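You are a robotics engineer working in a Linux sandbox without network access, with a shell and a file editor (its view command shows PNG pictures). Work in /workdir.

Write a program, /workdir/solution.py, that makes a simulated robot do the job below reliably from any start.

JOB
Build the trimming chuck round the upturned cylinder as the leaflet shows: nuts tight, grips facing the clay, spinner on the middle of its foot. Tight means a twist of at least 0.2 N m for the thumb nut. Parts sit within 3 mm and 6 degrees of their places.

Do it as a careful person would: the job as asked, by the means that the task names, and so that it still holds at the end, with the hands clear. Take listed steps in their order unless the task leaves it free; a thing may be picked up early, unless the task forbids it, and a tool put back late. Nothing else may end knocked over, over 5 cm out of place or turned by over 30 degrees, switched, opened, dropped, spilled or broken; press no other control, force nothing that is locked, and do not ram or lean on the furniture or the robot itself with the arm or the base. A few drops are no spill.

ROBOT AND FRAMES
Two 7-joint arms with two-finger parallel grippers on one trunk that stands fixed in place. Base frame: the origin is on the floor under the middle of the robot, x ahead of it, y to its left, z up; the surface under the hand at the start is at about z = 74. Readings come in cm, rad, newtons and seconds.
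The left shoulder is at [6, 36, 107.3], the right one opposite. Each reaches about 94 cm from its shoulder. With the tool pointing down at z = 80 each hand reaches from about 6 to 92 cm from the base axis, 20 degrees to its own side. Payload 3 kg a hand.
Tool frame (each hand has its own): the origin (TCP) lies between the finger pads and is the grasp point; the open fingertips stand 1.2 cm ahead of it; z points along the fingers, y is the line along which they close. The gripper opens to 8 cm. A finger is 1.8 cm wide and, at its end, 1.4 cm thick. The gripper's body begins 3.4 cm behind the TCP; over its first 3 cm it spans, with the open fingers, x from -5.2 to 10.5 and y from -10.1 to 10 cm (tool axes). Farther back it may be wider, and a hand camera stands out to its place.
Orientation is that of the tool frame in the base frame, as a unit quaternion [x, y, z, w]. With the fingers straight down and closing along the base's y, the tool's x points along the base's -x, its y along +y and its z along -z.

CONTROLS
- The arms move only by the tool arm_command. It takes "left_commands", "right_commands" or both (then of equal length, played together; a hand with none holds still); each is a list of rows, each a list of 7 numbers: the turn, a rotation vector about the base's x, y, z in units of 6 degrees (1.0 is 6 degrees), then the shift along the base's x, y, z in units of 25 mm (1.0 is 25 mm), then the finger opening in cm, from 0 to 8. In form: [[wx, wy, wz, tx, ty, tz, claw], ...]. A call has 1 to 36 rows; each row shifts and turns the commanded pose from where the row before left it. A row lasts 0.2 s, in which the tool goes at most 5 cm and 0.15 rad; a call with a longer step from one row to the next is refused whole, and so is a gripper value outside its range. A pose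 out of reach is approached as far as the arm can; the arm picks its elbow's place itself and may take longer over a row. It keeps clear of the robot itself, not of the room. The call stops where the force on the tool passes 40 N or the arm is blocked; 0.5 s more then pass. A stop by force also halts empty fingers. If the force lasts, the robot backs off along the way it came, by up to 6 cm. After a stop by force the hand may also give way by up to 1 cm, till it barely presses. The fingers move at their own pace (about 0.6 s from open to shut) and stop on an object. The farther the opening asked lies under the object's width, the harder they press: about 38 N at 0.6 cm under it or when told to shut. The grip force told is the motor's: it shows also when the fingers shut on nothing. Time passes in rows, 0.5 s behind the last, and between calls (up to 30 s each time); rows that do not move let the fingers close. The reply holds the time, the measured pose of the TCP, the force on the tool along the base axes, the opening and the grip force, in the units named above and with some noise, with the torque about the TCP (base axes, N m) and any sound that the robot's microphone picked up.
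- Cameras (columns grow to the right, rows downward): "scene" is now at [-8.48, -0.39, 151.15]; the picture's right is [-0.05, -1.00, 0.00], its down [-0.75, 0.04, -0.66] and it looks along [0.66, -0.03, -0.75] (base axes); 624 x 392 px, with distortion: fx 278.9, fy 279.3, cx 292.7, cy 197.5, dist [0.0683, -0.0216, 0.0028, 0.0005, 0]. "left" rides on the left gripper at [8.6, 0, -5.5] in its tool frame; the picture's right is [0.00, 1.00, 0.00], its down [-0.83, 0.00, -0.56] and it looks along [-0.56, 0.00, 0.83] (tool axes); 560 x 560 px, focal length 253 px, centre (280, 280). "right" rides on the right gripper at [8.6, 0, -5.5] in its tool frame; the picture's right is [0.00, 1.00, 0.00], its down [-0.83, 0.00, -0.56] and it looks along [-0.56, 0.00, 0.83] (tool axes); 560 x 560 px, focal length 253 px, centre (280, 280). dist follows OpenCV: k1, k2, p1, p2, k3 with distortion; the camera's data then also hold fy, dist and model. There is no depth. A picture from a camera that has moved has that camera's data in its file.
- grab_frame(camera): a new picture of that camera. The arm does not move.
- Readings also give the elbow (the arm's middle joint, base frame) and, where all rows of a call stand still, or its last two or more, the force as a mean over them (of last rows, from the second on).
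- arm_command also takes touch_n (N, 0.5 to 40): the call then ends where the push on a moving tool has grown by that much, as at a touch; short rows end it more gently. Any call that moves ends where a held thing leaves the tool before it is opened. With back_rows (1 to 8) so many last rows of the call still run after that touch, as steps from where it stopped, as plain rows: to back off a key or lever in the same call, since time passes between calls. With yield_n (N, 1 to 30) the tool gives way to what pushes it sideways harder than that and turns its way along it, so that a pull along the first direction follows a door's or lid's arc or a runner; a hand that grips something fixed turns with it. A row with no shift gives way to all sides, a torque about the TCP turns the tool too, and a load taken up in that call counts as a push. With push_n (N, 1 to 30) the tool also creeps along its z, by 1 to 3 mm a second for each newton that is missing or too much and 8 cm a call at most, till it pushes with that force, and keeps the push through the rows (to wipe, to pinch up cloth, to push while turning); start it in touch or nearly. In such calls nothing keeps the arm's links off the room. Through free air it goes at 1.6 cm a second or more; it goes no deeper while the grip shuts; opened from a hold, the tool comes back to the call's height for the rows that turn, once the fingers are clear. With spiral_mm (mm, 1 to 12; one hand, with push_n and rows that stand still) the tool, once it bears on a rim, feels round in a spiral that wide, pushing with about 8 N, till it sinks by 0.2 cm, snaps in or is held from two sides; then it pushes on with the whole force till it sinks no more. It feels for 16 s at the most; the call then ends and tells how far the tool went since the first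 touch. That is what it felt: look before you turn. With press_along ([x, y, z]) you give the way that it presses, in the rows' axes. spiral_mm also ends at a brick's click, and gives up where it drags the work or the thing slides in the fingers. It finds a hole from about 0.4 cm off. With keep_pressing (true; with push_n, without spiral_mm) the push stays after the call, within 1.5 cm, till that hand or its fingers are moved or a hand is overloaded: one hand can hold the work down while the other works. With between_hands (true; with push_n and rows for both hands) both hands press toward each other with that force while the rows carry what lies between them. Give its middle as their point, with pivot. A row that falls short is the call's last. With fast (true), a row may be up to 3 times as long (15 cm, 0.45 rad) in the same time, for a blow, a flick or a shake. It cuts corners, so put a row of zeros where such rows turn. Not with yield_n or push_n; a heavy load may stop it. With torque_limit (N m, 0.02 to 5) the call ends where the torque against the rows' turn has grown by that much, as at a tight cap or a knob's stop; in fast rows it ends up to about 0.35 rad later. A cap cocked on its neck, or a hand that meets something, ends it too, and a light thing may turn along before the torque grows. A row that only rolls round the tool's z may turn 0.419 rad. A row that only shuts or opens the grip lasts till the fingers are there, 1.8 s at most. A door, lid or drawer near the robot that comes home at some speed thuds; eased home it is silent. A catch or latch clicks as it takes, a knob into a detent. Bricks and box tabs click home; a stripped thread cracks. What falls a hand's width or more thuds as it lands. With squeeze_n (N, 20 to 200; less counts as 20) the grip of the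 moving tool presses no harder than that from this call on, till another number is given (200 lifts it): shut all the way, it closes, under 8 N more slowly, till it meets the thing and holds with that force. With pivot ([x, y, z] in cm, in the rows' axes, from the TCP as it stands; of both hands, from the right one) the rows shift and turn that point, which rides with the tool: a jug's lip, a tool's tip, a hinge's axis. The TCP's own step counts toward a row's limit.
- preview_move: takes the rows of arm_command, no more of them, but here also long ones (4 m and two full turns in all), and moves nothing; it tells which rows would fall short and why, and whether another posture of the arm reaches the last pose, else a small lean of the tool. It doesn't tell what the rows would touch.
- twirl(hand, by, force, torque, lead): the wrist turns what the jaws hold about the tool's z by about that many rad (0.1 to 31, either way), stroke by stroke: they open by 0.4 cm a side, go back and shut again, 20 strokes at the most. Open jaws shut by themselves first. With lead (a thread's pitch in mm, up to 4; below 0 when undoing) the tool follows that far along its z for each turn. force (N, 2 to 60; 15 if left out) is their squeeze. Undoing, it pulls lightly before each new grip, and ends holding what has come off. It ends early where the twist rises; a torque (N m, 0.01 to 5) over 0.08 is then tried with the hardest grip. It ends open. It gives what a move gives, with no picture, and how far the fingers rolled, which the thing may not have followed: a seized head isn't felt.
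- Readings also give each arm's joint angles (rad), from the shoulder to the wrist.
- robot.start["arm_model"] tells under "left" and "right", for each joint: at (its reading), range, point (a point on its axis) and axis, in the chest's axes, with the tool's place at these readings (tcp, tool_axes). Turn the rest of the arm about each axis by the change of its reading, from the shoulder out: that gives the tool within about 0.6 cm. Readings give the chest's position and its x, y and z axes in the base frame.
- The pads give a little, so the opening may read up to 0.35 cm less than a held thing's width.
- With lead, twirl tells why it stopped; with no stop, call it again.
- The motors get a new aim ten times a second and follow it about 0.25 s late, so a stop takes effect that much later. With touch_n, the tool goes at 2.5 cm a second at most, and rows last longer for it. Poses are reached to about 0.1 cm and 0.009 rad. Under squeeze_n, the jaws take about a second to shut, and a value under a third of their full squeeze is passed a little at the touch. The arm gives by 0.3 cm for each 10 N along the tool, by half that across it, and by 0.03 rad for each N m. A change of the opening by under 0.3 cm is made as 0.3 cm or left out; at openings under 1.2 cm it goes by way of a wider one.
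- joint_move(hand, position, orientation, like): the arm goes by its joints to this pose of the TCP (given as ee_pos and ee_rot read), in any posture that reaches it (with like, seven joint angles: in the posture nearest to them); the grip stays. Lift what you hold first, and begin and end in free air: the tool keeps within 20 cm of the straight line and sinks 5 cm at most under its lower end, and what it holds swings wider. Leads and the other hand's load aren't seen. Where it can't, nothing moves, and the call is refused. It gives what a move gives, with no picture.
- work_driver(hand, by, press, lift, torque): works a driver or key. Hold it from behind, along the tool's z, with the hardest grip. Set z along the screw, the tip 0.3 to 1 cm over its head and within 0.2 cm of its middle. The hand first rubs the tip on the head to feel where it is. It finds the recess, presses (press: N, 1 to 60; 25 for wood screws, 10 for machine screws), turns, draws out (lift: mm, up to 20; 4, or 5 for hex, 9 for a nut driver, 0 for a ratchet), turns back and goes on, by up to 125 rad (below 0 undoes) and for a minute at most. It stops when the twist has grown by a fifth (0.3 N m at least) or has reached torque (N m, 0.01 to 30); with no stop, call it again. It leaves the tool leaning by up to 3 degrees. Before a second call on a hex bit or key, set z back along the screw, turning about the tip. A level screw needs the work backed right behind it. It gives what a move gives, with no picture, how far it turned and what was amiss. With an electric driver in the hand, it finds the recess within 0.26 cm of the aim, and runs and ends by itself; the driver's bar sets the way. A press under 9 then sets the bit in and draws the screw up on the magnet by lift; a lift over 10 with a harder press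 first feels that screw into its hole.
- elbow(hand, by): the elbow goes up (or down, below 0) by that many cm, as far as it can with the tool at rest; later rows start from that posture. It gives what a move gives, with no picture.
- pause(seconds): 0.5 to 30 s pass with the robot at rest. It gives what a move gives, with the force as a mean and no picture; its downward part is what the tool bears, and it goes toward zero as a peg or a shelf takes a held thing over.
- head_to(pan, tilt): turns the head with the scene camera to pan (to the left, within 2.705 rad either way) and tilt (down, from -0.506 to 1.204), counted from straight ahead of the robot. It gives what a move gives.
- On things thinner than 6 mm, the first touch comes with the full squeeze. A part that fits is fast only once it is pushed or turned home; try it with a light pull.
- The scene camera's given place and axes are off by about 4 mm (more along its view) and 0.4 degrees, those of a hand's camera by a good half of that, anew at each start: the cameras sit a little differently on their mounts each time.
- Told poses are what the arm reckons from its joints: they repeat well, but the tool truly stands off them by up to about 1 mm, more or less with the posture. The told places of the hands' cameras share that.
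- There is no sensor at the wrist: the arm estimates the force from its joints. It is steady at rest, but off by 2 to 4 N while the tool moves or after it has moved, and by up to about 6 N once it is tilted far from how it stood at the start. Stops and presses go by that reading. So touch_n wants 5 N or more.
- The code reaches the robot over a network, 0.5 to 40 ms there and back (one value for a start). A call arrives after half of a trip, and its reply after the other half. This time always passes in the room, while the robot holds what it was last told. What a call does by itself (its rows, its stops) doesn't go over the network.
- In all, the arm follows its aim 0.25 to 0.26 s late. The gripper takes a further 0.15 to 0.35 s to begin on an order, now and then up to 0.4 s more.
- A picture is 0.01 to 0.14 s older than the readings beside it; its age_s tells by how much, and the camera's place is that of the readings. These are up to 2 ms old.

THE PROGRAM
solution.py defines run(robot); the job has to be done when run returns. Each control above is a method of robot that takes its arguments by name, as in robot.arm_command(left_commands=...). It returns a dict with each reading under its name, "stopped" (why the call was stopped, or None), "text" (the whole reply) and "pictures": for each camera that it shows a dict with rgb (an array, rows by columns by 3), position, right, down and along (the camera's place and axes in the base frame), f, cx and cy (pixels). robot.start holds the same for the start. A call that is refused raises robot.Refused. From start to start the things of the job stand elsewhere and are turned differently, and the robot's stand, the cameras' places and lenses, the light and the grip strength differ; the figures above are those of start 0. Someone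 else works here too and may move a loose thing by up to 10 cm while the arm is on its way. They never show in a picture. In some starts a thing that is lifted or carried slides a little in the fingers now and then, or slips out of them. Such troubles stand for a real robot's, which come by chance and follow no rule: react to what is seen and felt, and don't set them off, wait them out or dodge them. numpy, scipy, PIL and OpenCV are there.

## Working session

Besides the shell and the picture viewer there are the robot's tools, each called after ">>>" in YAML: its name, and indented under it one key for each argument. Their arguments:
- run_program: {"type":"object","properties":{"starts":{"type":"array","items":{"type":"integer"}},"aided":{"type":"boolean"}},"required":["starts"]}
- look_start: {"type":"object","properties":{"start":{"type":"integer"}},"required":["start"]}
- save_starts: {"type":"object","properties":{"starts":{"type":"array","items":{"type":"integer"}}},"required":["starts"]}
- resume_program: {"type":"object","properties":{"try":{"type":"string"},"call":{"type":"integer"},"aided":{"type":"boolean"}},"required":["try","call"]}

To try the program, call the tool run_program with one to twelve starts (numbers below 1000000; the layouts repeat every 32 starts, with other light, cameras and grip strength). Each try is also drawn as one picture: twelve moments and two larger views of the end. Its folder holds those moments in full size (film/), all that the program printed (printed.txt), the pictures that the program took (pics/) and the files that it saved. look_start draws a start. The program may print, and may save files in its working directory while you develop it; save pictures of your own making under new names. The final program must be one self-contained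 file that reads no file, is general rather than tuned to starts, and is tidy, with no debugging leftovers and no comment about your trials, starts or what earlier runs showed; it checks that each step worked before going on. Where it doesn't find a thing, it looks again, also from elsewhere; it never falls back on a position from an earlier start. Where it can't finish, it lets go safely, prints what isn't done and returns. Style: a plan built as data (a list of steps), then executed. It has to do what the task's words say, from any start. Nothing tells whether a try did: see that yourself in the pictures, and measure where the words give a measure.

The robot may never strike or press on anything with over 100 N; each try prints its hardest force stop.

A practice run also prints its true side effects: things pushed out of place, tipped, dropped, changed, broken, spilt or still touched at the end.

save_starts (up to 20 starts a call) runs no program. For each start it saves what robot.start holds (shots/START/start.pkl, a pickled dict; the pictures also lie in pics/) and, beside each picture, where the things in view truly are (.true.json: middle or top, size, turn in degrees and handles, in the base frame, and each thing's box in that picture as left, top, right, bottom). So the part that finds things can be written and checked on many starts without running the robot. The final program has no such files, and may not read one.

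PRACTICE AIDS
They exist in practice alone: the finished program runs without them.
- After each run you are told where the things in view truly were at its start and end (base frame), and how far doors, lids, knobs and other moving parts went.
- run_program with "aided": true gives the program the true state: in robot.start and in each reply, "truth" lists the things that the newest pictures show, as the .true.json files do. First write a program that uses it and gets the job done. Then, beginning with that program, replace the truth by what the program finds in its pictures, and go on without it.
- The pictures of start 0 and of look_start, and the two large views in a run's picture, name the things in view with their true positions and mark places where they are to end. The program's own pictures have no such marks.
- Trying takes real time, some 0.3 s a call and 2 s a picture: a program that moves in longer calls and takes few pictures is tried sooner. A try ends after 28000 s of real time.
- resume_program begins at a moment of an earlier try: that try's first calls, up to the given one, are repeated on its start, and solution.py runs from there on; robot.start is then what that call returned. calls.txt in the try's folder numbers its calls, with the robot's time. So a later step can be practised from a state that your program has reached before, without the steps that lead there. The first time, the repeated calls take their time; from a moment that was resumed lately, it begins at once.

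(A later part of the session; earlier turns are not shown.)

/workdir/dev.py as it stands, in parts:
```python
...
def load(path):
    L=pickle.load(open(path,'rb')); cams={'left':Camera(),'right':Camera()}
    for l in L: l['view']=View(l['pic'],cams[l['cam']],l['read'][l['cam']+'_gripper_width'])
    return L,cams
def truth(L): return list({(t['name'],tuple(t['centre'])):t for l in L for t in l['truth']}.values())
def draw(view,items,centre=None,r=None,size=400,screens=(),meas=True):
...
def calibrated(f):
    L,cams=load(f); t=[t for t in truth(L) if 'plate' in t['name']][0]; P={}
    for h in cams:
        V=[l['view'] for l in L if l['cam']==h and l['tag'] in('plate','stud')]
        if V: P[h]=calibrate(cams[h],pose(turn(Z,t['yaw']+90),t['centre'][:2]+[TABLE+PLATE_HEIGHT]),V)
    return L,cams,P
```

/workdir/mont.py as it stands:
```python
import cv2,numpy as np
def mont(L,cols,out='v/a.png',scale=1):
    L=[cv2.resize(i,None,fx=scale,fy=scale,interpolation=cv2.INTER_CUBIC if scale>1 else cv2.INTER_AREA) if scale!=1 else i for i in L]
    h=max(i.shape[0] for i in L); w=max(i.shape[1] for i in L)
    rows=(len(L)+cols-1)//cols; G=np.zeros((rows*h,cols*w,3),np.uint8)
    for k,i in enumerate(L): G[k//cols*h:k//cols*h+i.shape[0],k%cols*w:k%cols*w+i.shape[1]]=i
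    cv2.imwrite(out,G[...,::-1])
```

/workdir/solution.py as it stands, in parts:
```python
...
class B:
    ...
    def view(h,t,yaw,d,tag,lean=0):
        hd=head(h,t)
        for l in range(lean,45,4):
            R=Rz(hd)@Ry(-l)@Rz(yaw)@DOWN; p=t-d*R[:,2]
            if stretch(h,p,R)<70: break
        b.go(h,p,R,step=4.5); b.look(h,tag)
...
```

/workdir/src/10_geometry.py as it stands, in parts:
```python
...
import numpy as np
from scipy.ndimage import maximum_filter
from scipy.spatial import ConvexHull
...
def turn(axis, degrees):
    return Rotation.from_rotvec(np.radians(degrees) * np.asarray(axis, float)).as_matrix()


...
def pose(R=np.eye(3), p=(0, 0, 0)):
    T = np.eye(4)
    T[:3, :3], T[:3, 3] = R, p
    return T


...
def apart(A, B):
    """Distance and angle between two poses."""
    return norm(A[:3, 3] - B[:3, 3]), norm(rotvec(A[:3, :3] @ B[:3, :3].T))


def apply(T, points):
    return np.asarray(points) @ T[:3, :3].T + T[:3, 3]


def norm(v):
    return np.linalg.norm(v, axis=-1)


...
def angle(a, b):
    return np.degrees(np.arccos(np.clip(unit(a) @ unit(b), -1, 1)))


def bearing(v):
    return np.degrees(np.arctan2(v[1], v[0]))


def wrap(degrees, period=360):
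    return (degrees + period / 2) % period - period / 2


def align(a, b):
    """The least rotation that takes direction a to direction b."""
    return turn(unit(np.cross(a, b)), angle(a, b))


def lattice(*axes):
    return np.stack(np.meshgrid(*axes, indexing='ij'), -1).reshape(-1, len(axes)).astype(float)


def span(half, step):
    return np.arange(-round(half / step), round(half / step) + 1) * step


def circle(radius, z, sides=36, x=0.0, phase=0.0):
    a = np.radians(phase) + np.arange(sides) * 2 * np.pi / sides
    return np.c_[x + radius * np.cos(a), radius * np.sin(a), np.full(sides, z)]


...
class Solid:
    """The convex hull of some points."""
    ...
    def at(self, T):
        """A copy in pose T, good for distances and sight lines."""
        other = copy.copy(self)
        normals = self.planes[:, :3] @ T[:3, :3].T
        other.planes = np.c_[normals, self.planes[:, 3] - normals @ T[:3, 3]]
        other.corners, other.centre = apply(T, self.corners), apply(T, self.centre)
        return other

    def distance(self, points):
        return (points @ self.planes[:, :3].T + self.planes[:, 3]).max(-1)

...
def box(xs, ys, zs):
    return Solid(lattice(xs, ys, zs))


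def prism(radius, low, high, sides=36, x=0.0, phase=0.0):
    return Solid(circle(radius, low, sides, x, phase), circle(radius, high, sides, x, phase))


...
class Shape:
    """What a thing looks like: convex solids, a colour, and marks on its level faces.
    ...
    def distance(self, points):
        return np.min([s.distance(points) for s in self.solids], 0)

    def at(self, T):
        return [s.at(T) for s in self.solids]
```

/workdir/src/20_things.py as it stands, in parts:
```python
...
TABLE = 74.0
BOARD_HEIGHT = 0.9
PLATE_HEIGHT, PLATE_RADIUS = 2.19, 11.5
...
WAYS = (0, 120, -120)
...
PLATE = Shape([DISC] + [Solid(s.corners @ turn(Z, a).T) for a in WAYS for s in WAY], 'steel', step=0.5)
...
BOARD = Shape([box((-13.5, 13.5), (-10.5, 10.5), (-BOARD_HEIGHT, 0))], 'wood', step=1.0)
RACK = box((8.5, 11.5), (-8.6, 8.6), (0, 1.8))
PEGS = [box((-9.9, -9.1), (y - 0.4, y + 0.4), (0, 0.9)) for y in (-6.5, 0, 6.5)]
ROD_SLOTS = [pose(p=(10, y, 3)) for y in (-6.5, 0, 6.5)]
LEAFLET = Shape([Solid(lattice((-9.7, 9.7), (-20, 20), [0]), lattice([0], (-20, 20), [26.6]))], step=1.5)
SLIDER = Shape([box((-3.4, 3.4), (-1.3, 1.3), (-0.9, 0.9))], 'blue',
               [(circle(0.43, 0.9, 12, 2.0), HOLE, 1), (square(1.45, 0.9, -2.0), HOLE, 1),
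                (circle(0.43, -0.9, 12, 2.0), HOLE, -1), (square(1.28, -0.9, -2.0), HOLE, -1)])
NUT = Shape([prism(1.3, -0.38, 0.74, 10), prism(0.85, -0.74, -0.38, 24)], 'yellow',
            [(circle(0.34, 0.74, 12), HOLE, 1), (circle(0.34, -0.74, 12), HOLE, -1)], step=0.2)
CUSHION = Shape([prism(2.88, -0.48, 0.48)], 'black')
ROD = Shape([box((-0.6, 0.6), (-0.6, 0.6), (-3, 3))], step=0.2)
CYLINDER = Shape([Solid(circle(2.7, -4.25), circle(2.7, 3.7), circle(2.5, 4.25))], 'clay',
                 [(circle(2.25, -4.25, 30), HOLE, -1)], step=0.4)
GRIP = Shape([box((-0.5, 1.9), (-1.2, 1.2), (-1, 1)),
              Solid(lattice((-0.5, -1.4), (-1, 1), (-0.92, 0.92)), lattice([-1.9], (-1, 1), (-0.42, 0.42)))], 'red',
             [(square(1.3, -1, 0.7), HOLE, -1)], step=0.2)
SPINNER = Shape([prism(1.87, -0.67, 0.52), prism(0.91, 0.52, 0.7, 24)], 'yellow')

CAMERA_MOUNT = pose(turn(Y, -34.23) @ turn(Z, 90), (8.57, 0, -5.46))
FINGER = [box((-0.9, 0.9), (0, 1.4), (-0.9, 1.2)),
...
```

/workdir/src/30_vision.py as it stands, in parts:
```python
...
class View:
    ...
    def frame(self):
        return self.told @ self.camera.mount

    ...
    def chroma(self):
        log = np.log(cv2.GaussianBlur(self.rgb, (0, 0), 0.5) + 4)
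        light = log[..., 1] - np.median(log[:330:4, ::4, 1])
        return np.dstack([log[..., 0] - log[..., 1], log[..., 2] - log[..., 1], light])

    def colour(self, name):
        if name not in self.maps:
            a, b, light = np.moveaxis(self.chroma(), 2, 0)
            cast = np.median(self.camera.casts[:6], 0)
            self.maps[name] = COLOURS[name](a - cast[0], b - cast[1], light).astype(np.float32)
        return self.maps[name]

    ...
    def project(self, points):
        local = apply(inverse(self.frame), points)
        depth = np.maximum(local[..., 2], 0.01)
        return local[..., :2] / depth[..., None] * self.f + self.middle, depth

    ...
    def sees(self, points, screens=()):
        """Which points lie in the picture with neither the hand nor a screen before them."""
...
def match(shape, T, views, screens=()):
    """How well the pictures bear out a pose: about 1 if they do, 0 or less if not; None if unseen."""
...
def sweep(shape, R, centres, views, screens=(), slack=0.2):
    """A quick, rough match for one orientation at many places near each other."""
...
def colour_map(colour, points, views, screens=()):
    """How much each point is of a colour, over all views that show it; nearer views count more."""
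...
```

View /workdir/v/a.png

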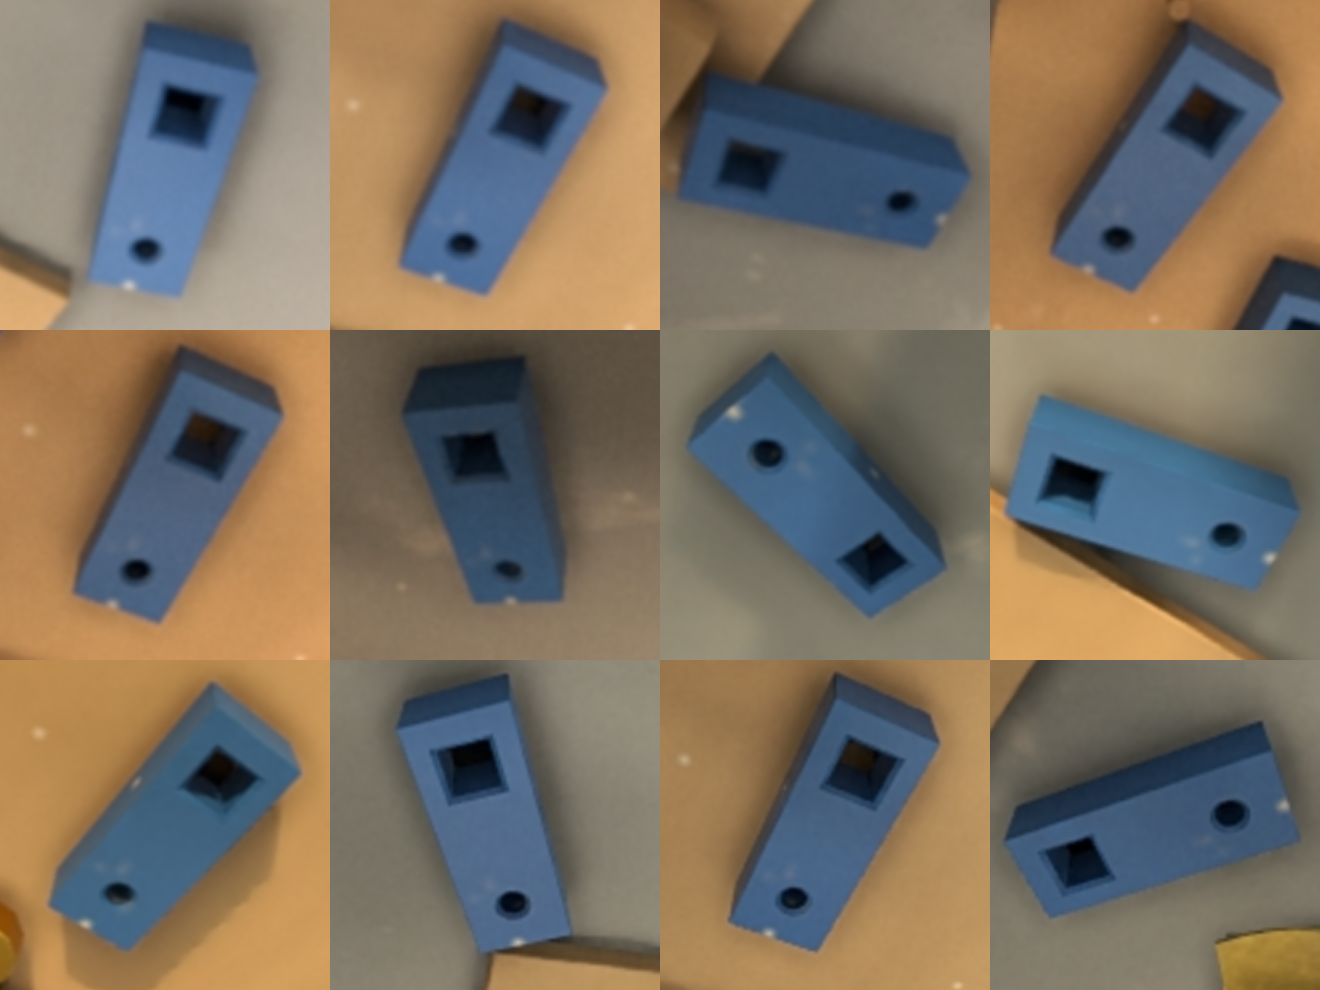

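```bash
cd /workdir; python3 - <<'E'
s=open('src/20_things.py').read()
i=s.index('CAMERA_MOUNT =')
s=s[:i]+'''DOWN = np.diag([-1.0, 1.0, -1.0])
CAMERA_MOUNT = pose(turn(Y, -34.23) @ turn(Z, 90), (8.57, 0, -5.46))
FINGER = [box((-0.9, 0.9), (0, 1.4), (-0.9, 1.2)),
          Solid(lattice((-0.9, 0.9), (0.7, 1.6), [-0.6]), lattice((-1.1, 1.1), (1.2, 2.8), [-3.4]))]
PALM = Solid(lattice((-1.9, 1.9), (-10.1, 10.1), [-3.4]), lattice((-3.2, 3.2), (-10.3, 10.3), [-10]))
BODY = [PALM, prism(4.5, -22, -10, 12), box((-5.2, -3), (-1.7, 1.7), (-8.2, -4.6)),
        Solid(apply(CAMERA_MOUNT, lattice((-1.2, 1.2), (-1.2, 1.2), (-2.6, -0.2)))),
        Solid(lattice([3], (-0.6, 0.6), (-9, -10.2)), lattice([9], (-0.6, 0.6), (-6.4, -7.6)))]


def finger_solids(width):
    return [s.at(pose(R) @ pose(p=width / 2 * Y)) for s in FINGER for R in (np.eye(3), turn(Z, 180))]


# A way to take a part: the line along which the fingers close, the part's width there, the
# points to close on, how far below them the fingertips may go, and whether the hold is good
# enough to mount the part with it.
Jaw = namedtuple('Jaw', 'axis width centres depths exact')


class Kind:
    """A kind of part.

    turns are its symmetries and rests the other ways it can lie.  It is squeezed with squeeze
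    newtons, slides travel cm into its place under at most push newtons, and is let go gap cm
    above its seat.  Set down within settle degrees of a rest, it comes to lie in that rest.
    """

    def __init__(self, name, shape, jaws, sides=1, flips=False, rests=(),
                 squeeze=40, travel=0.0, push=6, gap=0.0, settle=20):
        self.name, self.shape, self.jaws = name, shape, jaws
        self.squeeze, self.travel, self.push, self.gap, self.settle = squeeze, travel, push, gap, settle
        self.turns = np.array([pose(turn(Z, 360 * k / sides) @ turn(X, over))
                               for over in (0, 180)[:1 + flips] for k in range(sides)])
        self.rests = [np.eye(3)] + [turn(axis, degrees) for axis, degrees in rests]
        self.orientations = []
        for rest, yaw in itertools.product(self.rests, range(0, 360, 12)):
            T = pose(turn(Z, yaw) @ rest)
            if all(apart(self.twin(T, pose(R)), pose(R))[1] > 7 for R in self.orientations):
                self.orientations.append(T[:3, :3])

    def height(self, R):
        """How high the middle is when the part lies on a level surface, turned by R."""
        return -(self.shape.corners @ R[2]).min()

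    def twin(self, T, like):
        """Of the poses that look the same as T, the one that is nearest to another."""
        twins = T @ self.turns
        return twins[(twins[:, :3, :3] * like[:3, :3]).sum((1, 2)).argmax()]

    def lying(self, T):
        """The number of the rest that a pose is nearest to, and the way that is up in that rest."""
        ups = np.array([(T @ self.turns)[:, :3, :3] @ rest[2] for rest in self.rests])
        rest, twin = np.unravel_index(ups[..., 2].argmax(), ups.shape[:2])
        return rest, ups[rest, twin]


SIDE, OTHER_SIDE, OVER, BACK = (X, 90), (X, -90), (X, 180), (Y, 90)
KINDS = {kind.name: kind for kind in [
    Kind('slider', SLIDER, rests=[SIDE, OTHER_SIDE, OVER], travel=3.0, jaws=[
        Jaw(Y, 2.6, [(0, 0, 0), (-1.2, 0, 0), (1.2, 0, 0), (-2.4, 0, 0), (2.4, 0, 0)], (0.3, 0), True),
        Jaw(X, 6.8, [(0, 0, 0)], (0.5, 0.1), False)]),
    Kind('nut', NUT, sides=10, rests=[SIDE, OVER], travel=0.65, jaws=[
        Jaw(Y, 2.5, [(0, 0, 0.18)], (0.6, 0.35), True)]),
    Kind('cushion', CUSHION, sides=30, flips=True, rests=[SIDE], squeeze=20, travel=0.35, gap=0.3, jaws=[
        Jaw(Y, 5.76, [(0, 0, 0), (0.5, 0, 0), (-0.5, 0, 0)], (0.22, 0.05), True)]),
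    Kind('rod', ROD, sides=4, flips=True, rests=[SIDE], travel=1.8, settle=4, jaws=[
        Jaw(Y, 1.2, [(0, 0, 2.0)], (1.2, 0.3), True)]),
    Kind('cylinder', CYLINDER, sides=30, rests=[SIDE, OVER], squeeze=20, settle=4, jaws=[
        Jaw(Y, 5.4, [(0, 0, 2.6), (0, 0, 1.0)], (1.2,), True), Jaw(Y, 5.4, [(0, 0, -2.6)], (1.2,), False)]),
    Kind('grip', GRIP, rests=[SIDE, OTHER_SIDE, BACK, OVER], travel=1.4, push=24, jaws=[
        Jaw(Y, 2.4, [(0.7, 0, 0), (1.1, 0, 0)], (0.55, 0.3, 0.05), True),
        Jaw(X, 3.8, [(0, 0, 0)], (0.6, 0.2), False)]),
    Kind('spinner', SPINNER, sides=30, rests=[SIDE, OVER], settle=12, jaws=[
        Jaw(Y, 3.74, [(0, 0, -0.07)], (0.33, 0.1), True)]),
]}

'''
open('src/20_things.py','w').write(s)
E
cat > src/40_world.py <<'E'
# ---------------------------------------------------------------------- what is on the table

class Trouble(Exception):
    """Something did not go as planned."""


class Part:
    """A part: loose at pose T, or mounted, with its seat given in the plate's frame."""

    def __init__(self, kind, T):
        self.kind, self.T, self.seat = kind, T, None


def peaks(values, points, spacing, least):
    """The points of highest value, some way apart, best first."""
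    values = values.copy()
    while values.max() > least:
        best = points[values.argmax()]
        yield best
        values[norm(points - best) < spacing] = least


def table_points(step, height):
    """A grid over the table, and the shape of a picture of it."""
    xs, ys = np.arange(28, 102, step), np.arange(-84, 84, step)
    return lattice(xs, ys, [height]), (len(xs), len(ys))


def views_of(point, views, screens=(), count=3):
    """The nearest views that show a point."""
    around = point + circle(1.0, 0.5, 6)
    showing = [view for view in views if view.sees(around, screens).mean() > 0.6]
    return sorted(showing, key=lambda view: norm(view.eye - point))[:count]


def best_fit(shape, starts, views, screens, sigma, slack, keep):
    """Sweep each (orientation, centres) start, refine the best few and return (match, pose)."""
    swept = []
    for R, centres in starts:
        scores = sweep(shape, R, centres, views, screens, slack / 2)
        swept.append((scores.max(), pose(R, centres[scores.argmax()])))
    fitted = [fit(shape, T, views, screens, sigma, slack=slack) for _, T in sorted(swept, key=first, reverse=True)[:keep]]
    return max(((match(shape, T, views, screens) or -1, T) for T in fitted), key=first)


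def first(pair):
    return pair[0]


class World:
    """The plate, the parts and whatever the hands must keep clear of."""

    def __init__(self):
        self.plate, self.parts = None, []
        self.boards, self.furniture, self.walls, self.cloth = [], [], [], []
        self.slots = []

    def set_plate(self, T):
        self.plate, self.plate_solids = T, PLATE.at(T)
        for part in self.parts:
            if part.seat is not None:
                part.T = T @ part.seat

    def screens(self, *without):
        """What may stand in a camera's way."""
        return self.furniture + self.plate_solids + [
            solid for part in self.parts if part not in without for solid in part.kind.shape.at(part.T)]

    def obstacles(self, *without):
        return self.screens(*without) + self.boards + self.walls + self.cloth

    def ground(self, points):
        """The height of the surface under each point."""
        heights = np.full(len(points), TABLE)
        for solid in self.boards + self.plate_solids[:1]:
            over = solid.distance(points * [1, 1, 0] + solid.centre[2] * Z) < 0
            heights[over] = solid.corners[:, 2].max()
        return heights

    def find_fixtures(self, views):
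        """Find the two boards, the plate between them, the leaflet, the walls and the cloth."""
        points, shape = table_points(1.0, TABLE + BOARD_HEIGHT)
        wood = cv2.blur(colour_map('wood', points, views).reshape(shape), (21, 27)).ravel()
        boards = []
        for middle in itertools.islice(peaks(wood, points, 30, 0.35), 2):
            starts = [(turn(Z, yaw), middle + lattice(span(4, 0.5), span(4, 0.5), [0])) for yaw in range(-44, 45, 4)]
            boards.append(best_fit(BOARD, starts, views_of(middle, views, count=4), (), LEVEL, 1.0, 3)[1])
        if len(boards) < 2:
            raise Trouble('the boards were not found')
        left = max(boards, key=lambda T: T[1, 3])
        self.boards = [solid for T in boards for solid in BOARD.at(T)]
        self.furniture = [solid.at(left) for solid in [RACK] + PEGS]
        self.slots = [left @ slot for slot in ROD_SLOTS]
        middle = (boards[0][:3, 3] + boards[1][:3, 3]) / 2
        self.find_plate(middle, views)

        middle = self.plate[:3, 3] * [1, 1, 0] + [25, 0, TABLE]
        starts = [(turn(Z, yaw), middle + lattice(span(10, 0.5), span(10, 0.5), [0])) for yaw in range(-12, 13, 3)]
        leaflet = best_fit(LEAFLET, starts, views_of(middle - 10 * X, views, count=6), (), LEVEL, 1.0, 3)[1]
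        self.furniture += LEAFLET.at(leaflet)
        self.walls = [box((leaflet[0, 3] + 9, 300), (-300, 300), (0, 300))]

        points, shape = table_points(1.0, TABLE)
        purple = (colour_map('purple', points, views).reshape(shape) > 0.5).sum(0) > 8
        if purple.any():
            self.walls.append(box((-100, 300), (-300, points[:shape[1], 1][purple].max()), (0, 300)))
        self.find_cloth(views)

    def find_plate(self, near, views):
        """Look for the plate around a point: by its rim, then by its studs and rails."""
        middle = near * [1, 1, 0] + (TABLE + PLATE_HEIGHT) * Z
        views = views_of(middle, views, self.furniture, 4)
        for reach, step, yaws in ((12, 0.5, [0]), (1, 0.25, range(-60, 60, 3))):
            starts = [(turn(Z, yaw), middle + lattice(span(reach, step), span(reach, step), [0])) for yaw in yaws]
            good, T = best_fit(PLATE, starts, views, self.furniture, LEVEL, 2 * step, 4)
            middle = T[:3, 3]
        if good < 0.1:
            raise Trouble('the plate was not found')
        if self.plate is not None:
            T = min((T @ pose(turn(Z, way)) for way in WAYS), key=lambda twin: apart(twin, self.plate)[1])
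        self.set_plate(T)

    def find_cloth(self, views):
        """Wrap the space that all views show as a large yellow heap."""
        points, shape = table_points(1.0, TABLE + 1)
        yellow = colour_map('yellow', points, views, self.furniture).reshape(shape)
        for middle in peaks(cv2.blur(yellow, (11, 11)).ravel(), points, 25, 0.45):
            space = middle + lattice(span(18, 1), span(18, 1), range(6))
            heap = colour_map('yellow', space, views).reshape(37, 37, 6)
            heap = minimum_filter(uniform_filter(heap, (3, 3, 1)), (2, 2, 1)) > 0.6
            if heap.sum() > 30:
                inside = space[heap.ravel()]
                self.cloth.append(Solid(inside - Z, inside * [1, 1, 0] + (TABLE - 1) * Z))

    def locate(self, kind, near, views, screens, reach=1.2):
        """The likeliest pose of a part of some kind near a point, as (match, pose)."""
        views = views_of(near, views, screens)
        if not views:
            return -1, pose(p=near)
        grid = near * [1, 1, 0] + lattice(span(reach, reach / 6), span(reach, reach / 6), [0])
        grid[:, 2] = self.ground(grid)
        starts = [(R, grid + kind.height(R) * Z) for R in kind.orientations]
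        found = [best_fit(kind.shape, [start for start in starts if kind.lying(pose(start[0]))[0] == rest],
                          views, screens, FREE, 0.5, 3) for rest in range(len(kind.rests))]
        found = [self.rested(kind, T, views, screens) for _, T in found]
        return max(found, key=lambda pair: pair[0] - 0.04 * kind.lying(pair[1])[0])

    def rested(self, kind, T, views, screens):
        """Refine a pose, level on its surface unless an edge under it and the pictures say otherwise."""
        T = fit(kind.shape, T, views, screens)
        under = self.ground(apply(T, kind.shape.corners))
        R = align(kind.lying(T)[1], Z) @ T[:3, :3]
        level = fit(kind.shape, pose(R, [*T[:2, 3], under.max() + kind.height(R)]), views, screens, LEVEL)
        good, tilted = (match(kind.shape, guess, views, screens) or -1 for guess in (level, T))
        tilted -= 0.03 if np.ptp(under) > 0 else 0.2
        return (good, level) if good > tilted else (tilted, T)

    def spots(self, kind, views, screens):
        """Where a part of some kind may be: by its colour, or by its outline if it has none."""
        points, shape = table_points(0.5, 0)
        points[:, 2] = self.ground(points) + kind.height(np.eye(3))
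        tint = colour_map(kind.shape.colour, points, views, screens).reshape(shape)
        size = 2 * int(kind.shape.radius) + 1
        inner, outer = (cv2.blur(tint, (k, k)).ravel() for k in (size, 3 * size + 4))
        return peaks(inner - outer, points, 2.2, 0.15)
E
sed -i 's/^from scipy.ndimage import maximum_filter/from scipy.ndimage import minimum_filter, uniform_filter/' src/10_geometry.py
cat > t9.py <<'E'
exec(open('dev.py').read())
ims=[]
for s in (0,1,3,4,5,7):
    L,cams=load(f'runs/012_start{s}/log.pkl'); V=[l['view'] for l in L if l['tag']=='survey']
    w=World(); t0=time.time(); w.find_fixtures(V)
    t=[t for t in truth(L) if 'plate' in t['name']][0]
    print(s,round(time.time()-t0,1),'plate',w.plate[:2,3]-t['centre'][:2],round(bearing(w.plate[:,0])-t['yaw']-90,1),match(PLATE,w.plate,V),'boards',[b.centre[:2] for b in w.boards],'leaf',w.furniture[-1].centre,'wall',w.walls[-1].corners[:,1].max(),'cloth',[(c.corners.min(0),c.corners.max(0)) for c in w.cloth])
    v=V[1]; im=draw(v,[(Shape(w.cloth),np.eye(4))] if w.cloth else [],size=560)
    ims.append(im)
mont(ims,3)
E
rm -f v/a.png; python3 t9.py
```

```text
0 3.9 plate [0.07 0.16] 0.4 0.7013254957124471 boards [array([71.41, 29.6 ]), array([ 70.73, -23.13])] leaf [96.37  4.9  87.31] wall -67.0 cloth [(array([63., 51., 73.]), array([79., 67., 79.]))]
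1 3.8 plate [-0.31  0.32] 0.4 0.573526078334458 boards [array([ 70.91, -23.45]), array([71.16, 29.72])] leaf [96.74  2.53 87.3 ] wall -68.0 cloth [(array([62., 51., 73.]), array([79., 67., 79.]))]
3 3.6 plate [-0.1   0.04] -0.3 0.7908638197209504 boards [array([65.73, 44.49]), array([66.03, -8.58])] leaf [91.79 18.87 87.3 ] wall -53.0 cloth [(array([55., 65., 73.]), array([74., 83., 79.]))]
4 4.2 plate [-0.03 -0.05] 0.9 0.9984752972278059 boards [array([ 65.95, -13.54]), array([66.02, 39.48])] leaf [92.55 12.41 87.3 ] wall -58.0 cloth [(array([55., 60., 73.]), array([74., 78., 79.]))]
5 3.8 plate [-0.02 -0.09] 0.5 0.7082497006442096 boards [array([66.16, 29.54]), array([ 65.89, -23.56])] leaf [91.44  4.67 87.3 ] wall -67.0 cloth [(array([55., 51., 73.]), array([74., 67., 79.]))]
7 3.8 plate [ 0.09 -0.01] 0.3 0.9732236007314993 boards [array([70.99, 29.38]), array([ 71.18, -23.49])] leaf [96.95  3.56 87.3 ] wall -67.0 cloth [(array([62., 51., 73.]), array([79., 67., 79.]))]
```

View /workdir/v/a.png

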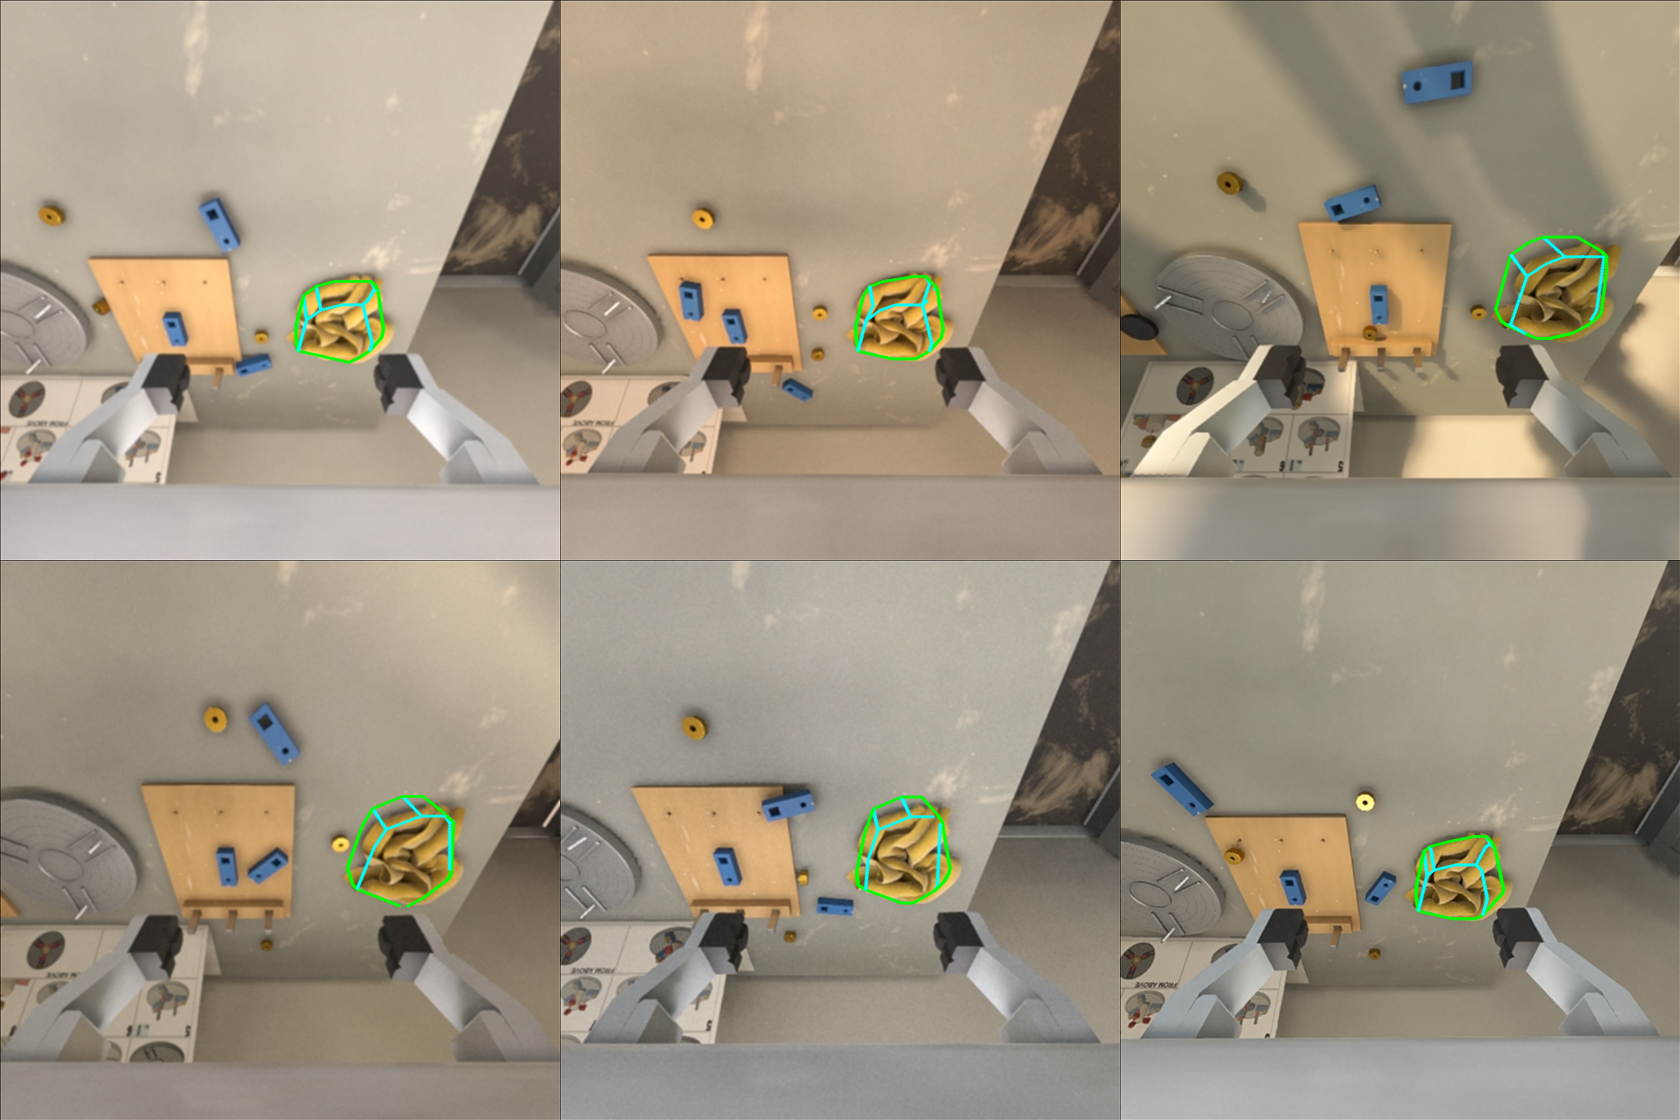

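```bash
cd /workdir; cat > t10.py <<'E'
exec(open('dev.py').read())
KN=dict(slider='slider',nut='nut',rod='rod',grip='grip',spinner='spinner',cushion='cushion',cylinder='cylinder')
for s in [int(a) for a in sys.argv[1:]]:
    L,cams,P=calibrated(f'runs/012_start{s}/log.pkl'); V=[l['view'] for l in L if l['tag'] in('survey','plate')]
    w=World(); w.find_fixtures(V); TR=truth(L)
    for name,kind in KINDS.items():
        if name=='rod': continue
        t0=time.time(); out=[]
        tr=[t for t in TR if name in t['name']]
        for p in itertools.islice(w.spots(kind,V,w.screens()),8):
            g,T=w.locate(kind,p,V,w.screens())
            t=min(tr,key=lambda t:norm(T[:3,3]-t['centre'])); d=norm(T[:3,3]-t['centre'])
            out.append(f"{g:.2f}"+(f" OK d{d:.2f} p{norm((p-t['centre'])[:2]):.1f} T{angle(T[:3,2],Z):.0f}/{t['tilt']}"+(f" y{wrap(bearing(T[:,0])-t['yaw']):.0f}" if name in('slider','grip') else '') if d<1.5 else f" x({p[0]:.0f},{p[1]:.0f})"))
        print(s,name,f'{time.time()-t0:.0f}s',' | '.join(out))
E
python3 t10.py 0 1 3 > v/o1 & python3 t10.py 4 5 7 > v/o2; wait; cat v/o1 v/o2
```

```text
0 slider 21s 0.82 OK d0.10 p0.6 T8/9 y0 | 0.91 OK d0.12 p0.7 T0/0 y0 | 0.74 OK d0.06 p0.5 T0/0 y0 | 0.91 OK d0.12 p1.5 T0/0 y0 | 0.82 OK d0.10 p2.0 T8/9 y0 | 0.32 OK d0.86 p2.0 T0/0 y0 | 0.40 OK d0.74 p2.6 T8/9 y0 | 0.33 OK d1.07 p2.7 T0/0 y0
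0 nut 17s 0.74 OK d0.06 p0.3 T0/0 | 0.87 OK d0.06 p0.3 T0/0 | 0.57 OK d0.13 p0.3 T19/18 | 0.11 x(74,50) | -0.11 x(64,53) | 0.01 x(62,64) | -0.05 x(72,67) | -0.05 x(66,52)
0 cushion 12s 0.30 x(28,24) | -0.14 x(28,-22) | -0.07 x(28,-26) | -0.00 OK d0.82 p1.5 T2/19 | 0.12 x(44,-68) | 0.00 OK d0.82 p1.0 T2/19 | 0.14 x(46,-68) | -0.08 OK d0.71 p1.5 T4/19
0 cylinder 15s 0.00 x(53,74) | -0.07 x(52,76) | 0.35 OK d0.18 p0.3 T1/0 | -0.11 x(51,74) | -0.15 x(54,72) | 0.36 OK d0.12 p2.5 T0/0 | 0.35 OK d0.16 p2.0 T0/0 | -0.02 x(55,76)
0 grip 22s 0.84 OK d0.10 p0.5 T0/0 y0 | 0.75 OK d0.08 p0.2 T0/0 y-1 | 0.54 OK d0.13 p0.6 T0/0 y-3 | 0.54 OK d0.13 p1.7 T0/0 y-3 | 0.01 x(45,-68) | 0.41 OK d0.51 p2.1 T0/0 y-172 | 0.85 OK d0.10 p1.7 T0/0 y0 | 0.47 OK d1.24 p2.8 T0/0 y179
0 spinner 15s -0.08 x(50,18) | -0.11 x(74,44) | -0.19 x(66,18) | 0.04 x(74,50) | 0.01 x(64,53) | -0.05 x(62,64) | 0.04 x(72,67) | 0.06 x(62,60)
1 slider 20s 0.43 OK d0.20 p1.2 T1/0 y0 | 0.63 OK d0.14 p1.5 T0/0 y0 | 0.93 OK d0.08 p1.3 T0/0 y-0 | 0.42 OK d0.19 p1.3 T1/0 y0 | 0.93 OK d0.08 p1.6 T0/0 y-0 | 0.63 OK d0.14 p1.0 T0/0 y0 | 0.24 x(94,40) | 0.63 OK d0.14 p2.1 T0/0 y0
1 nut 18s 0.90 OK d0.11 p0.5 T0/0 | 0.62 OK d0.06 p0.6 T0/0 | 0.80 OK d0.08 p0.5 T0/0 | 0.07 x(70,-30) | 0.23 x(74,50) | 0.08 x(71,-27) | -0.04 x(64,52) | 0.00 x(73,-28)
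1 cushion 10s -0.03 x(28,-26) | 0.21 x(28,26) | 0.34 OK d0.11 p1.1 T0/0 | 0.34 OK d0.11 p1.4 T0/0 | 0.08 x(45,-68) | -1.00 x(28,-23) | 0.12 x(47,-68) | 0.39 OK d0.14 p1.9 T0/0
1 cylinder 12s 0.28 OK d0.15 p0.5 T0/0 | -0.03 x(52,74) | 0.05 x(52,76) | -0.03 x(54,75) | 0.06 x(54,72) | 0.11 x(54,78) | -0.06 x(50,76) | 0.05 x(50,73)
1 grip 24s 0.47 OK d0.13 p0.5 T27/26 y0 | 0.57 OK d0.31 p0.6 T17/19 y2 | 0.55 OK d0.15 p0.4 T19/19 y1 | -0.20 x(46,-68) | 0.55 OK d0.15 p1.9 T19/19 y1 | 0.02 OK d0.85 p1.9 T13/26 y-167 | 0.20 OK d0.70 p2.2 T8/19 y177 | 0.60 OK d0.10 p2.2 T17/19 y-1
1 spinner 16s -0.20 x(79,44) | -0.21 x(51,30) | -0.19 x(68,44) | 0.68 OK d0.05 p1.4 T0/0 | 0.22 x(74,50) | 0.67 OK d0.05 p1.5 T0/0 | 0.12 x(64,52) | 0.02 x(62,64)
3 slider 22s 0.96 OK d0.08 p1.0 T0/0 y1 | 0.96 OK d0.08 p1.3 T0/0 y1 | 0.76 OK d0.03 p1.5 T0/0 y0 | 0.70 OK d0.06 p0.2 T0/0 y0 | 0.76 OK d0.03 p1.0 T0/0 y0 | 0.70 OK d0.05 p2.0 T0/0 y0 | 0.10 OK d1.39 p2.8 T0/0 y0 | 0.18 x(51,39)
3 nut 18s 0.92 OK d0.09 p0.5 T0/0 | 0.98 OK d0.04 p0.4 T0/0 | 0.84 OK d0.09 p0.5 T0/0 | 0.28 x(66,-15) | 0.16 x(66,-12) | 0.15 x(56,79) | 0.09 x(60,68) | 0.18 x(70,66)
3 cushion 11s 0.40 OK d0.09 p1.2 T1/0 | 0.38 OK d1.00 p1.3 T4/0 | 0.05 x(32,-53) | 0.26 OK d0.16 p1.5 T0/0 | 0.05 x(30,-59) | 0.21 x(30,-55) | 0.24 OK d1.47 p2.1 T13/0 | 0.05 x(52,-53)
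3 cylinder 18s 0.43 OK d0.11 p0.2 T0/0 | 0.45 OK d0.11 p2.5 T0/0 | 0.45 OK d0.11 p2.1 T0/0 | -0.09 x(58,-52) | -0.01 x(94,-4) | -0.03 x(60,-52) | -0.06 x(96,-4) | -0.04 x(92,-4)
3 grip 19s 0.97 OK d0.12 p0.1 T0/0 y1 | 0.59 OK d0.05 p0.4 T0/0 y-2 | 0.85 OK d0.11 p0.3 T0/0 y0 | 0.82 OK d0.09 p1.8 T2/0 y-1 | 0.58 OK d0.05 p2.2 T0/0 y-2 | 0.30 OK d0.64 p2.4 T0/0 y-176 | 0.18 x(32,-52) | -0.13 x(38,-53)
3 spinner 13s -0.12 x(48,26) | -0.10 x(68,61) | 0.05 x(73,43) | 0.89 OK d0.03 p1.5 T0/0 | 0.87 OK d0.03 p1.4 T0/0 | 0.07 x(57,80) | -0.02 x(59,68) | 0.20 x(69,65)
4 slider 21s 0.64 OK d0.10 p1.1 T0/0 y0 | 0.64 OK d0.10 p1.4 T0/0 y0 | 0.61 OK d0.06 p0.5 T0/0 y-0 | 0.64 OK d0.14 p0.9 T0/0 y-0 | 0.64 OK d0.14 p1.6 T0/0 y-0 | 0.27 OK d0.60 p2.0 T0/0 y0 | 0.10 x(49,49) | 0.13 OK d1.21 p2.7 T0/0 y-0
4 nut 17s 0.81 OK d0.09 p0.5 T0/0 | 0.94 OK d0.15 p0.4 T0/0 | 0.71 OK d0.20 p0.1 T0/0 | 0.04 x(66,-17) | 0.16 x(70,60) | -0.03 x(66,-20) | 0.04 x(57,74) | -0.03 x(59,63)
4 cushion 12s 0.14 OK d0.12 p1.3 T0/0 | 0.21 OK d0.12 p1.0 T0/0 | -0.09 x(31,-58) | -0.01 x(32,-60) | -0.07 x(34,-58) | 0.14 OK d0.12 p2.1 T0/0 | -0.14 x(36,-58) | -0.16 x(34,-60)
4 cylinder 17s 0.39 OK d0.17 p0.3 T90/90 | 0.09 x(84,-18) | 0.03 OK d1.38 p2.3 T90/90 | 0.39 OK d0.17 p2.2 T90/90 | -0.04 x(58,-56) | -0.02 x(60,-56) | -0.30 x(54,81) | -0.16 x(96,-12)
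4 grip 21s 0.88 OK d0.11 p0.1 T0/0 y0 | 0.64 OK d0.14 p0.4 T0/0 y0 | 0.48 OK d0.18 p0.5 T22/21 y-2 | -0.07 x(31,-58) | 0.51 OK d0.19 p1.7 T20/21 y1 | -0.11 x(34,-58) | 0.16 x(60,-4) | 0.65 OK d0.14 p1.8 T0/0 y0
4 spinner 15s -0.32 x(44,40) | -0.32 x(62,57) | -0.26 x(88,45) | 0.81 OK d0.23 p1.6 T2/0 | 0.13 x(70,61) | 0.80 OK d0.23 p1.4 T2/0 | 0.08 x(57,74) | -0.10 x(59,63)
5 slider 20s 0.94 OK d0.02 p0.2 T0/0 y-0 | 0.66 OK d0.02 p0.5 T0/0 y0 | 0.82 OK d0.24 p1.4 T13/13 y0 | 0.82 OK d0.24 p1.2 T13/13 y0 | 0.45 OK d0.03 p2.0 T0/0 y-180 | 0.36 OK d1.25 p2.3 T0/0 y-0 | 0.50 OK d0.74 p2.4 T0/0 y-0 | 0.28 OK d1.10 p2.7 T0/0 y0
5 nut 17s 0.68 OK d0.04 p0.6 T0/0 | 0.84 OK d0.04 p0.3 T90/90 | 0.79 OK d0.05 p0.3 T0/0 | 0.06 x(66,-28) | 0.33 x(70,50) | 0.31 x(56,64) | 0.07 x(66,-30) | 0.08 x(60,52)
5 cushion 11s 0.55 OK d0.08 p1.5 T0/0 | 0.55 OK d0.11 p1.3 T0/0 | 0.10 x(46,-68) | 0.56 OK d0.10 p1.8 T0/0 | 0.08 x(48,-68) | 0.03 x(50,-68) | -1.00 x(43,-68) | 0.56 OK d0.10 p2.3 T0/0
5 cylinder 13s 0.05 x(52,74) | 0.04 x(50,76) | 0.07 x(52,72) | -0.10 x(50,74) | 0.34 OK d0.14 p1.1 T0/0 | 0.34 OK d0.14 p1.1 T0/0 | -0.02 x(54,76) | -0.08 x(52,78)
5 grip 22s 0.64 OK d0.14 p0.6 T0/0 y2 | 0.59 OK d0.03 p0.1 T0/0 y0 | 0.54 OK d0.11 p0.2 T4/0 y0 | 0.58 OK d0.18 p1.7 T0/0 y-0 | 0.35 OK d0.16 p1.8 T9/0 y-178 | -0.03 x(46,-68) | 0.10 OK d1.20 p2.4 T90/0 y-2 | -0.12 x(50,-68)
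5 spinner 15s -0.28 x(45,30) | -0.18 x(68,42) | -0.21 x(86,38) | 0.60 OK d0.22 p1.6 T0/0 | 0.19 x(70,50) | 0.59 OK d0.22 p1.4 T0/0 | 0.04 x(56,64) | 0.09 x(60,52)
7 slider 22s 0.96 OK d0.08 p0.8 T0/0 y-0 | 0.96 OK d0.08 p1.5 T0/0 y-0 | 0.89 OK d0.03 p0.5 T0/0 y0 | 0.86 OK d0.12 p0.7 T0/0 y0 | 0.87 OK d0.12 p1.5 T0/0 y0 | 0.45 OK d0.93 p2.0 T0/0 y0 | 0.34 OK d1.20 p3.0 T0/0 y-0 | 0.41 OK d0.98 p2.7 T0/0 y0
7 nut 18s 1.03 OK d0.18 p0.2 T0/0 | 0.78 OK d0.15 p0.2 T0/0 | 0.83 OK d0.07 p0.4 T0/0 | 0.16 x(70,-28) | 0.33 x(74,50) | 0.14 x(62,64) | 0.18 x(64,52) | 0.11 x(71,66)
7 cushion 10s -1.00 x(28,-28) | 0.13 x(28,28) | 0.30 OK d0.11 p0.0 T0/0 | 0.08 x(45,-68) | -0.05 x(62,82) | -0.14 x(38,75) | 0.09 x(47,-68) | -0.39 x(62,79)
7 cylinder 14s 0.45 OK d0.20 p0.8 T0/0 | -0.02 x(52,74) | -0.02 x(52,76) | -0.08 x(54,72) | 0.45 OK d0.19 p1.5 T0/0 | 0.02 x(55,74) | -0.07 x(50,74) | 0.00 x(54,76)
7 grip 24s 0.64 OK d0.07 p0.4 T0/0 y2 | 0.66 OK d0.07 p0.5 T90/90 y1 | 0.67 OK d0.17 p0.3 T0/0 y1 | 0.64 OK d0.07 p1.8 T0/0 y2 | 0.67 OK d0.17 p2.0 T0/0 y1 | 0.40 OK d1.21 p2.3 T9/0 y-6 | -0.04 x(44,-67) | 0.45 OK d1.44 p2.8 T90/90 y-179
7 spinner 14s -0.03 x(92,42) | -0.13 x(64,22) | -0.13 x(54,43) | 0.61 OK d0.23 p1.4 T0/0 | 0.24 x(74,50) | 0.09 x(62,64) | 0.10 x(64,52) | 0.61 OK d0.23 p1.6 T0/0
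```

```bash
cd /workdir; cat > t11.py <<'E'
exec(open('dev.py').read())
name,col=sys.argv[1:3]
ims=[]
for s in (0,1,3,4,5,7):
    L,cams,P=calibrated(f'runs/012_start{s}/log.pkl'); V=[l['view'] for l in L if l['tag'] in('survey','plate')]
    t=[t for t in truth(L) if name in t['name']][0]; c=np.array(t['centre'])
    vs=views_of(c,V,count=2)+[l['view'] for l in L if name in l['tag']][-1:]
    row=[]
    for v in vs:
        ims.append(draw(v,[],c,7,230))
        keep=v.rgb; m=v.colour(col); ch=v.chroma(); px=v.project(c+[0,0,.4])[0].round().astype(int)
        print(s,(ch[px[1]-3:px[1]+4,px[0]-3:px[0]+4].mean((0,1))-[*np.median(v.camera.casts[:6],0),0]),v.rgb[px[1],px[0]].round(),end=' | ')
        v.rgb=np.dstack([m*255]*3); ims.append(draw(v,[],c,7,230)); v.rgb=keep
    print()
mont(ims,6)
E
rm -f v/a.png; python3 t11.py cushion black
```

```text
0 [-0.    0.06 -0.95] [39. 41. 41.] | 0 [ 0.01  0.08 -1.25] [38. 37. 38.] | 0 [ 0.01  0.08 -0.9 ] [36. 35. 34.] | 
1 [ 0.01  0.08 -0.81] [60. 54. 51.] | 1 [ 0.01  0.08 -1.12] [49. 44. 40.] | 1 [ 0.    0.08 -0.71] [59. 54. 50.] | 
3 [-0.    0.06 -1.19] [49. 44. 39.] | 3 [ 0.    0.04 -1.12] [47. 42. 35.] | 3 [-0.01  0.08 -0.48] [66. 59. 53.] | 
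4 [ 0.    0.08 -0.88] [42. 40. 37.] | 4 [ 0.    0.09 -0.45] [55. 52. 48.] | 4 [-0.01  0.1  -0.61] [51. 48. 46.] | 
5 [ 0.    0.08 -0.92] [60. 57. 55.] | 5 [-0.    0.09 -0.56] [79. 74. 72.] | 5 [ 0.    0.08 -0.55] [73. 69. 66.] | 
7 [-0.    0.09 -1.03] [44. 42. 40.] | 7 [-0.01  0.09 -0.83] [55. 53. 51.] | 7 [-0.01  0.09 -0.64] [62. 60. 57.] | 
```

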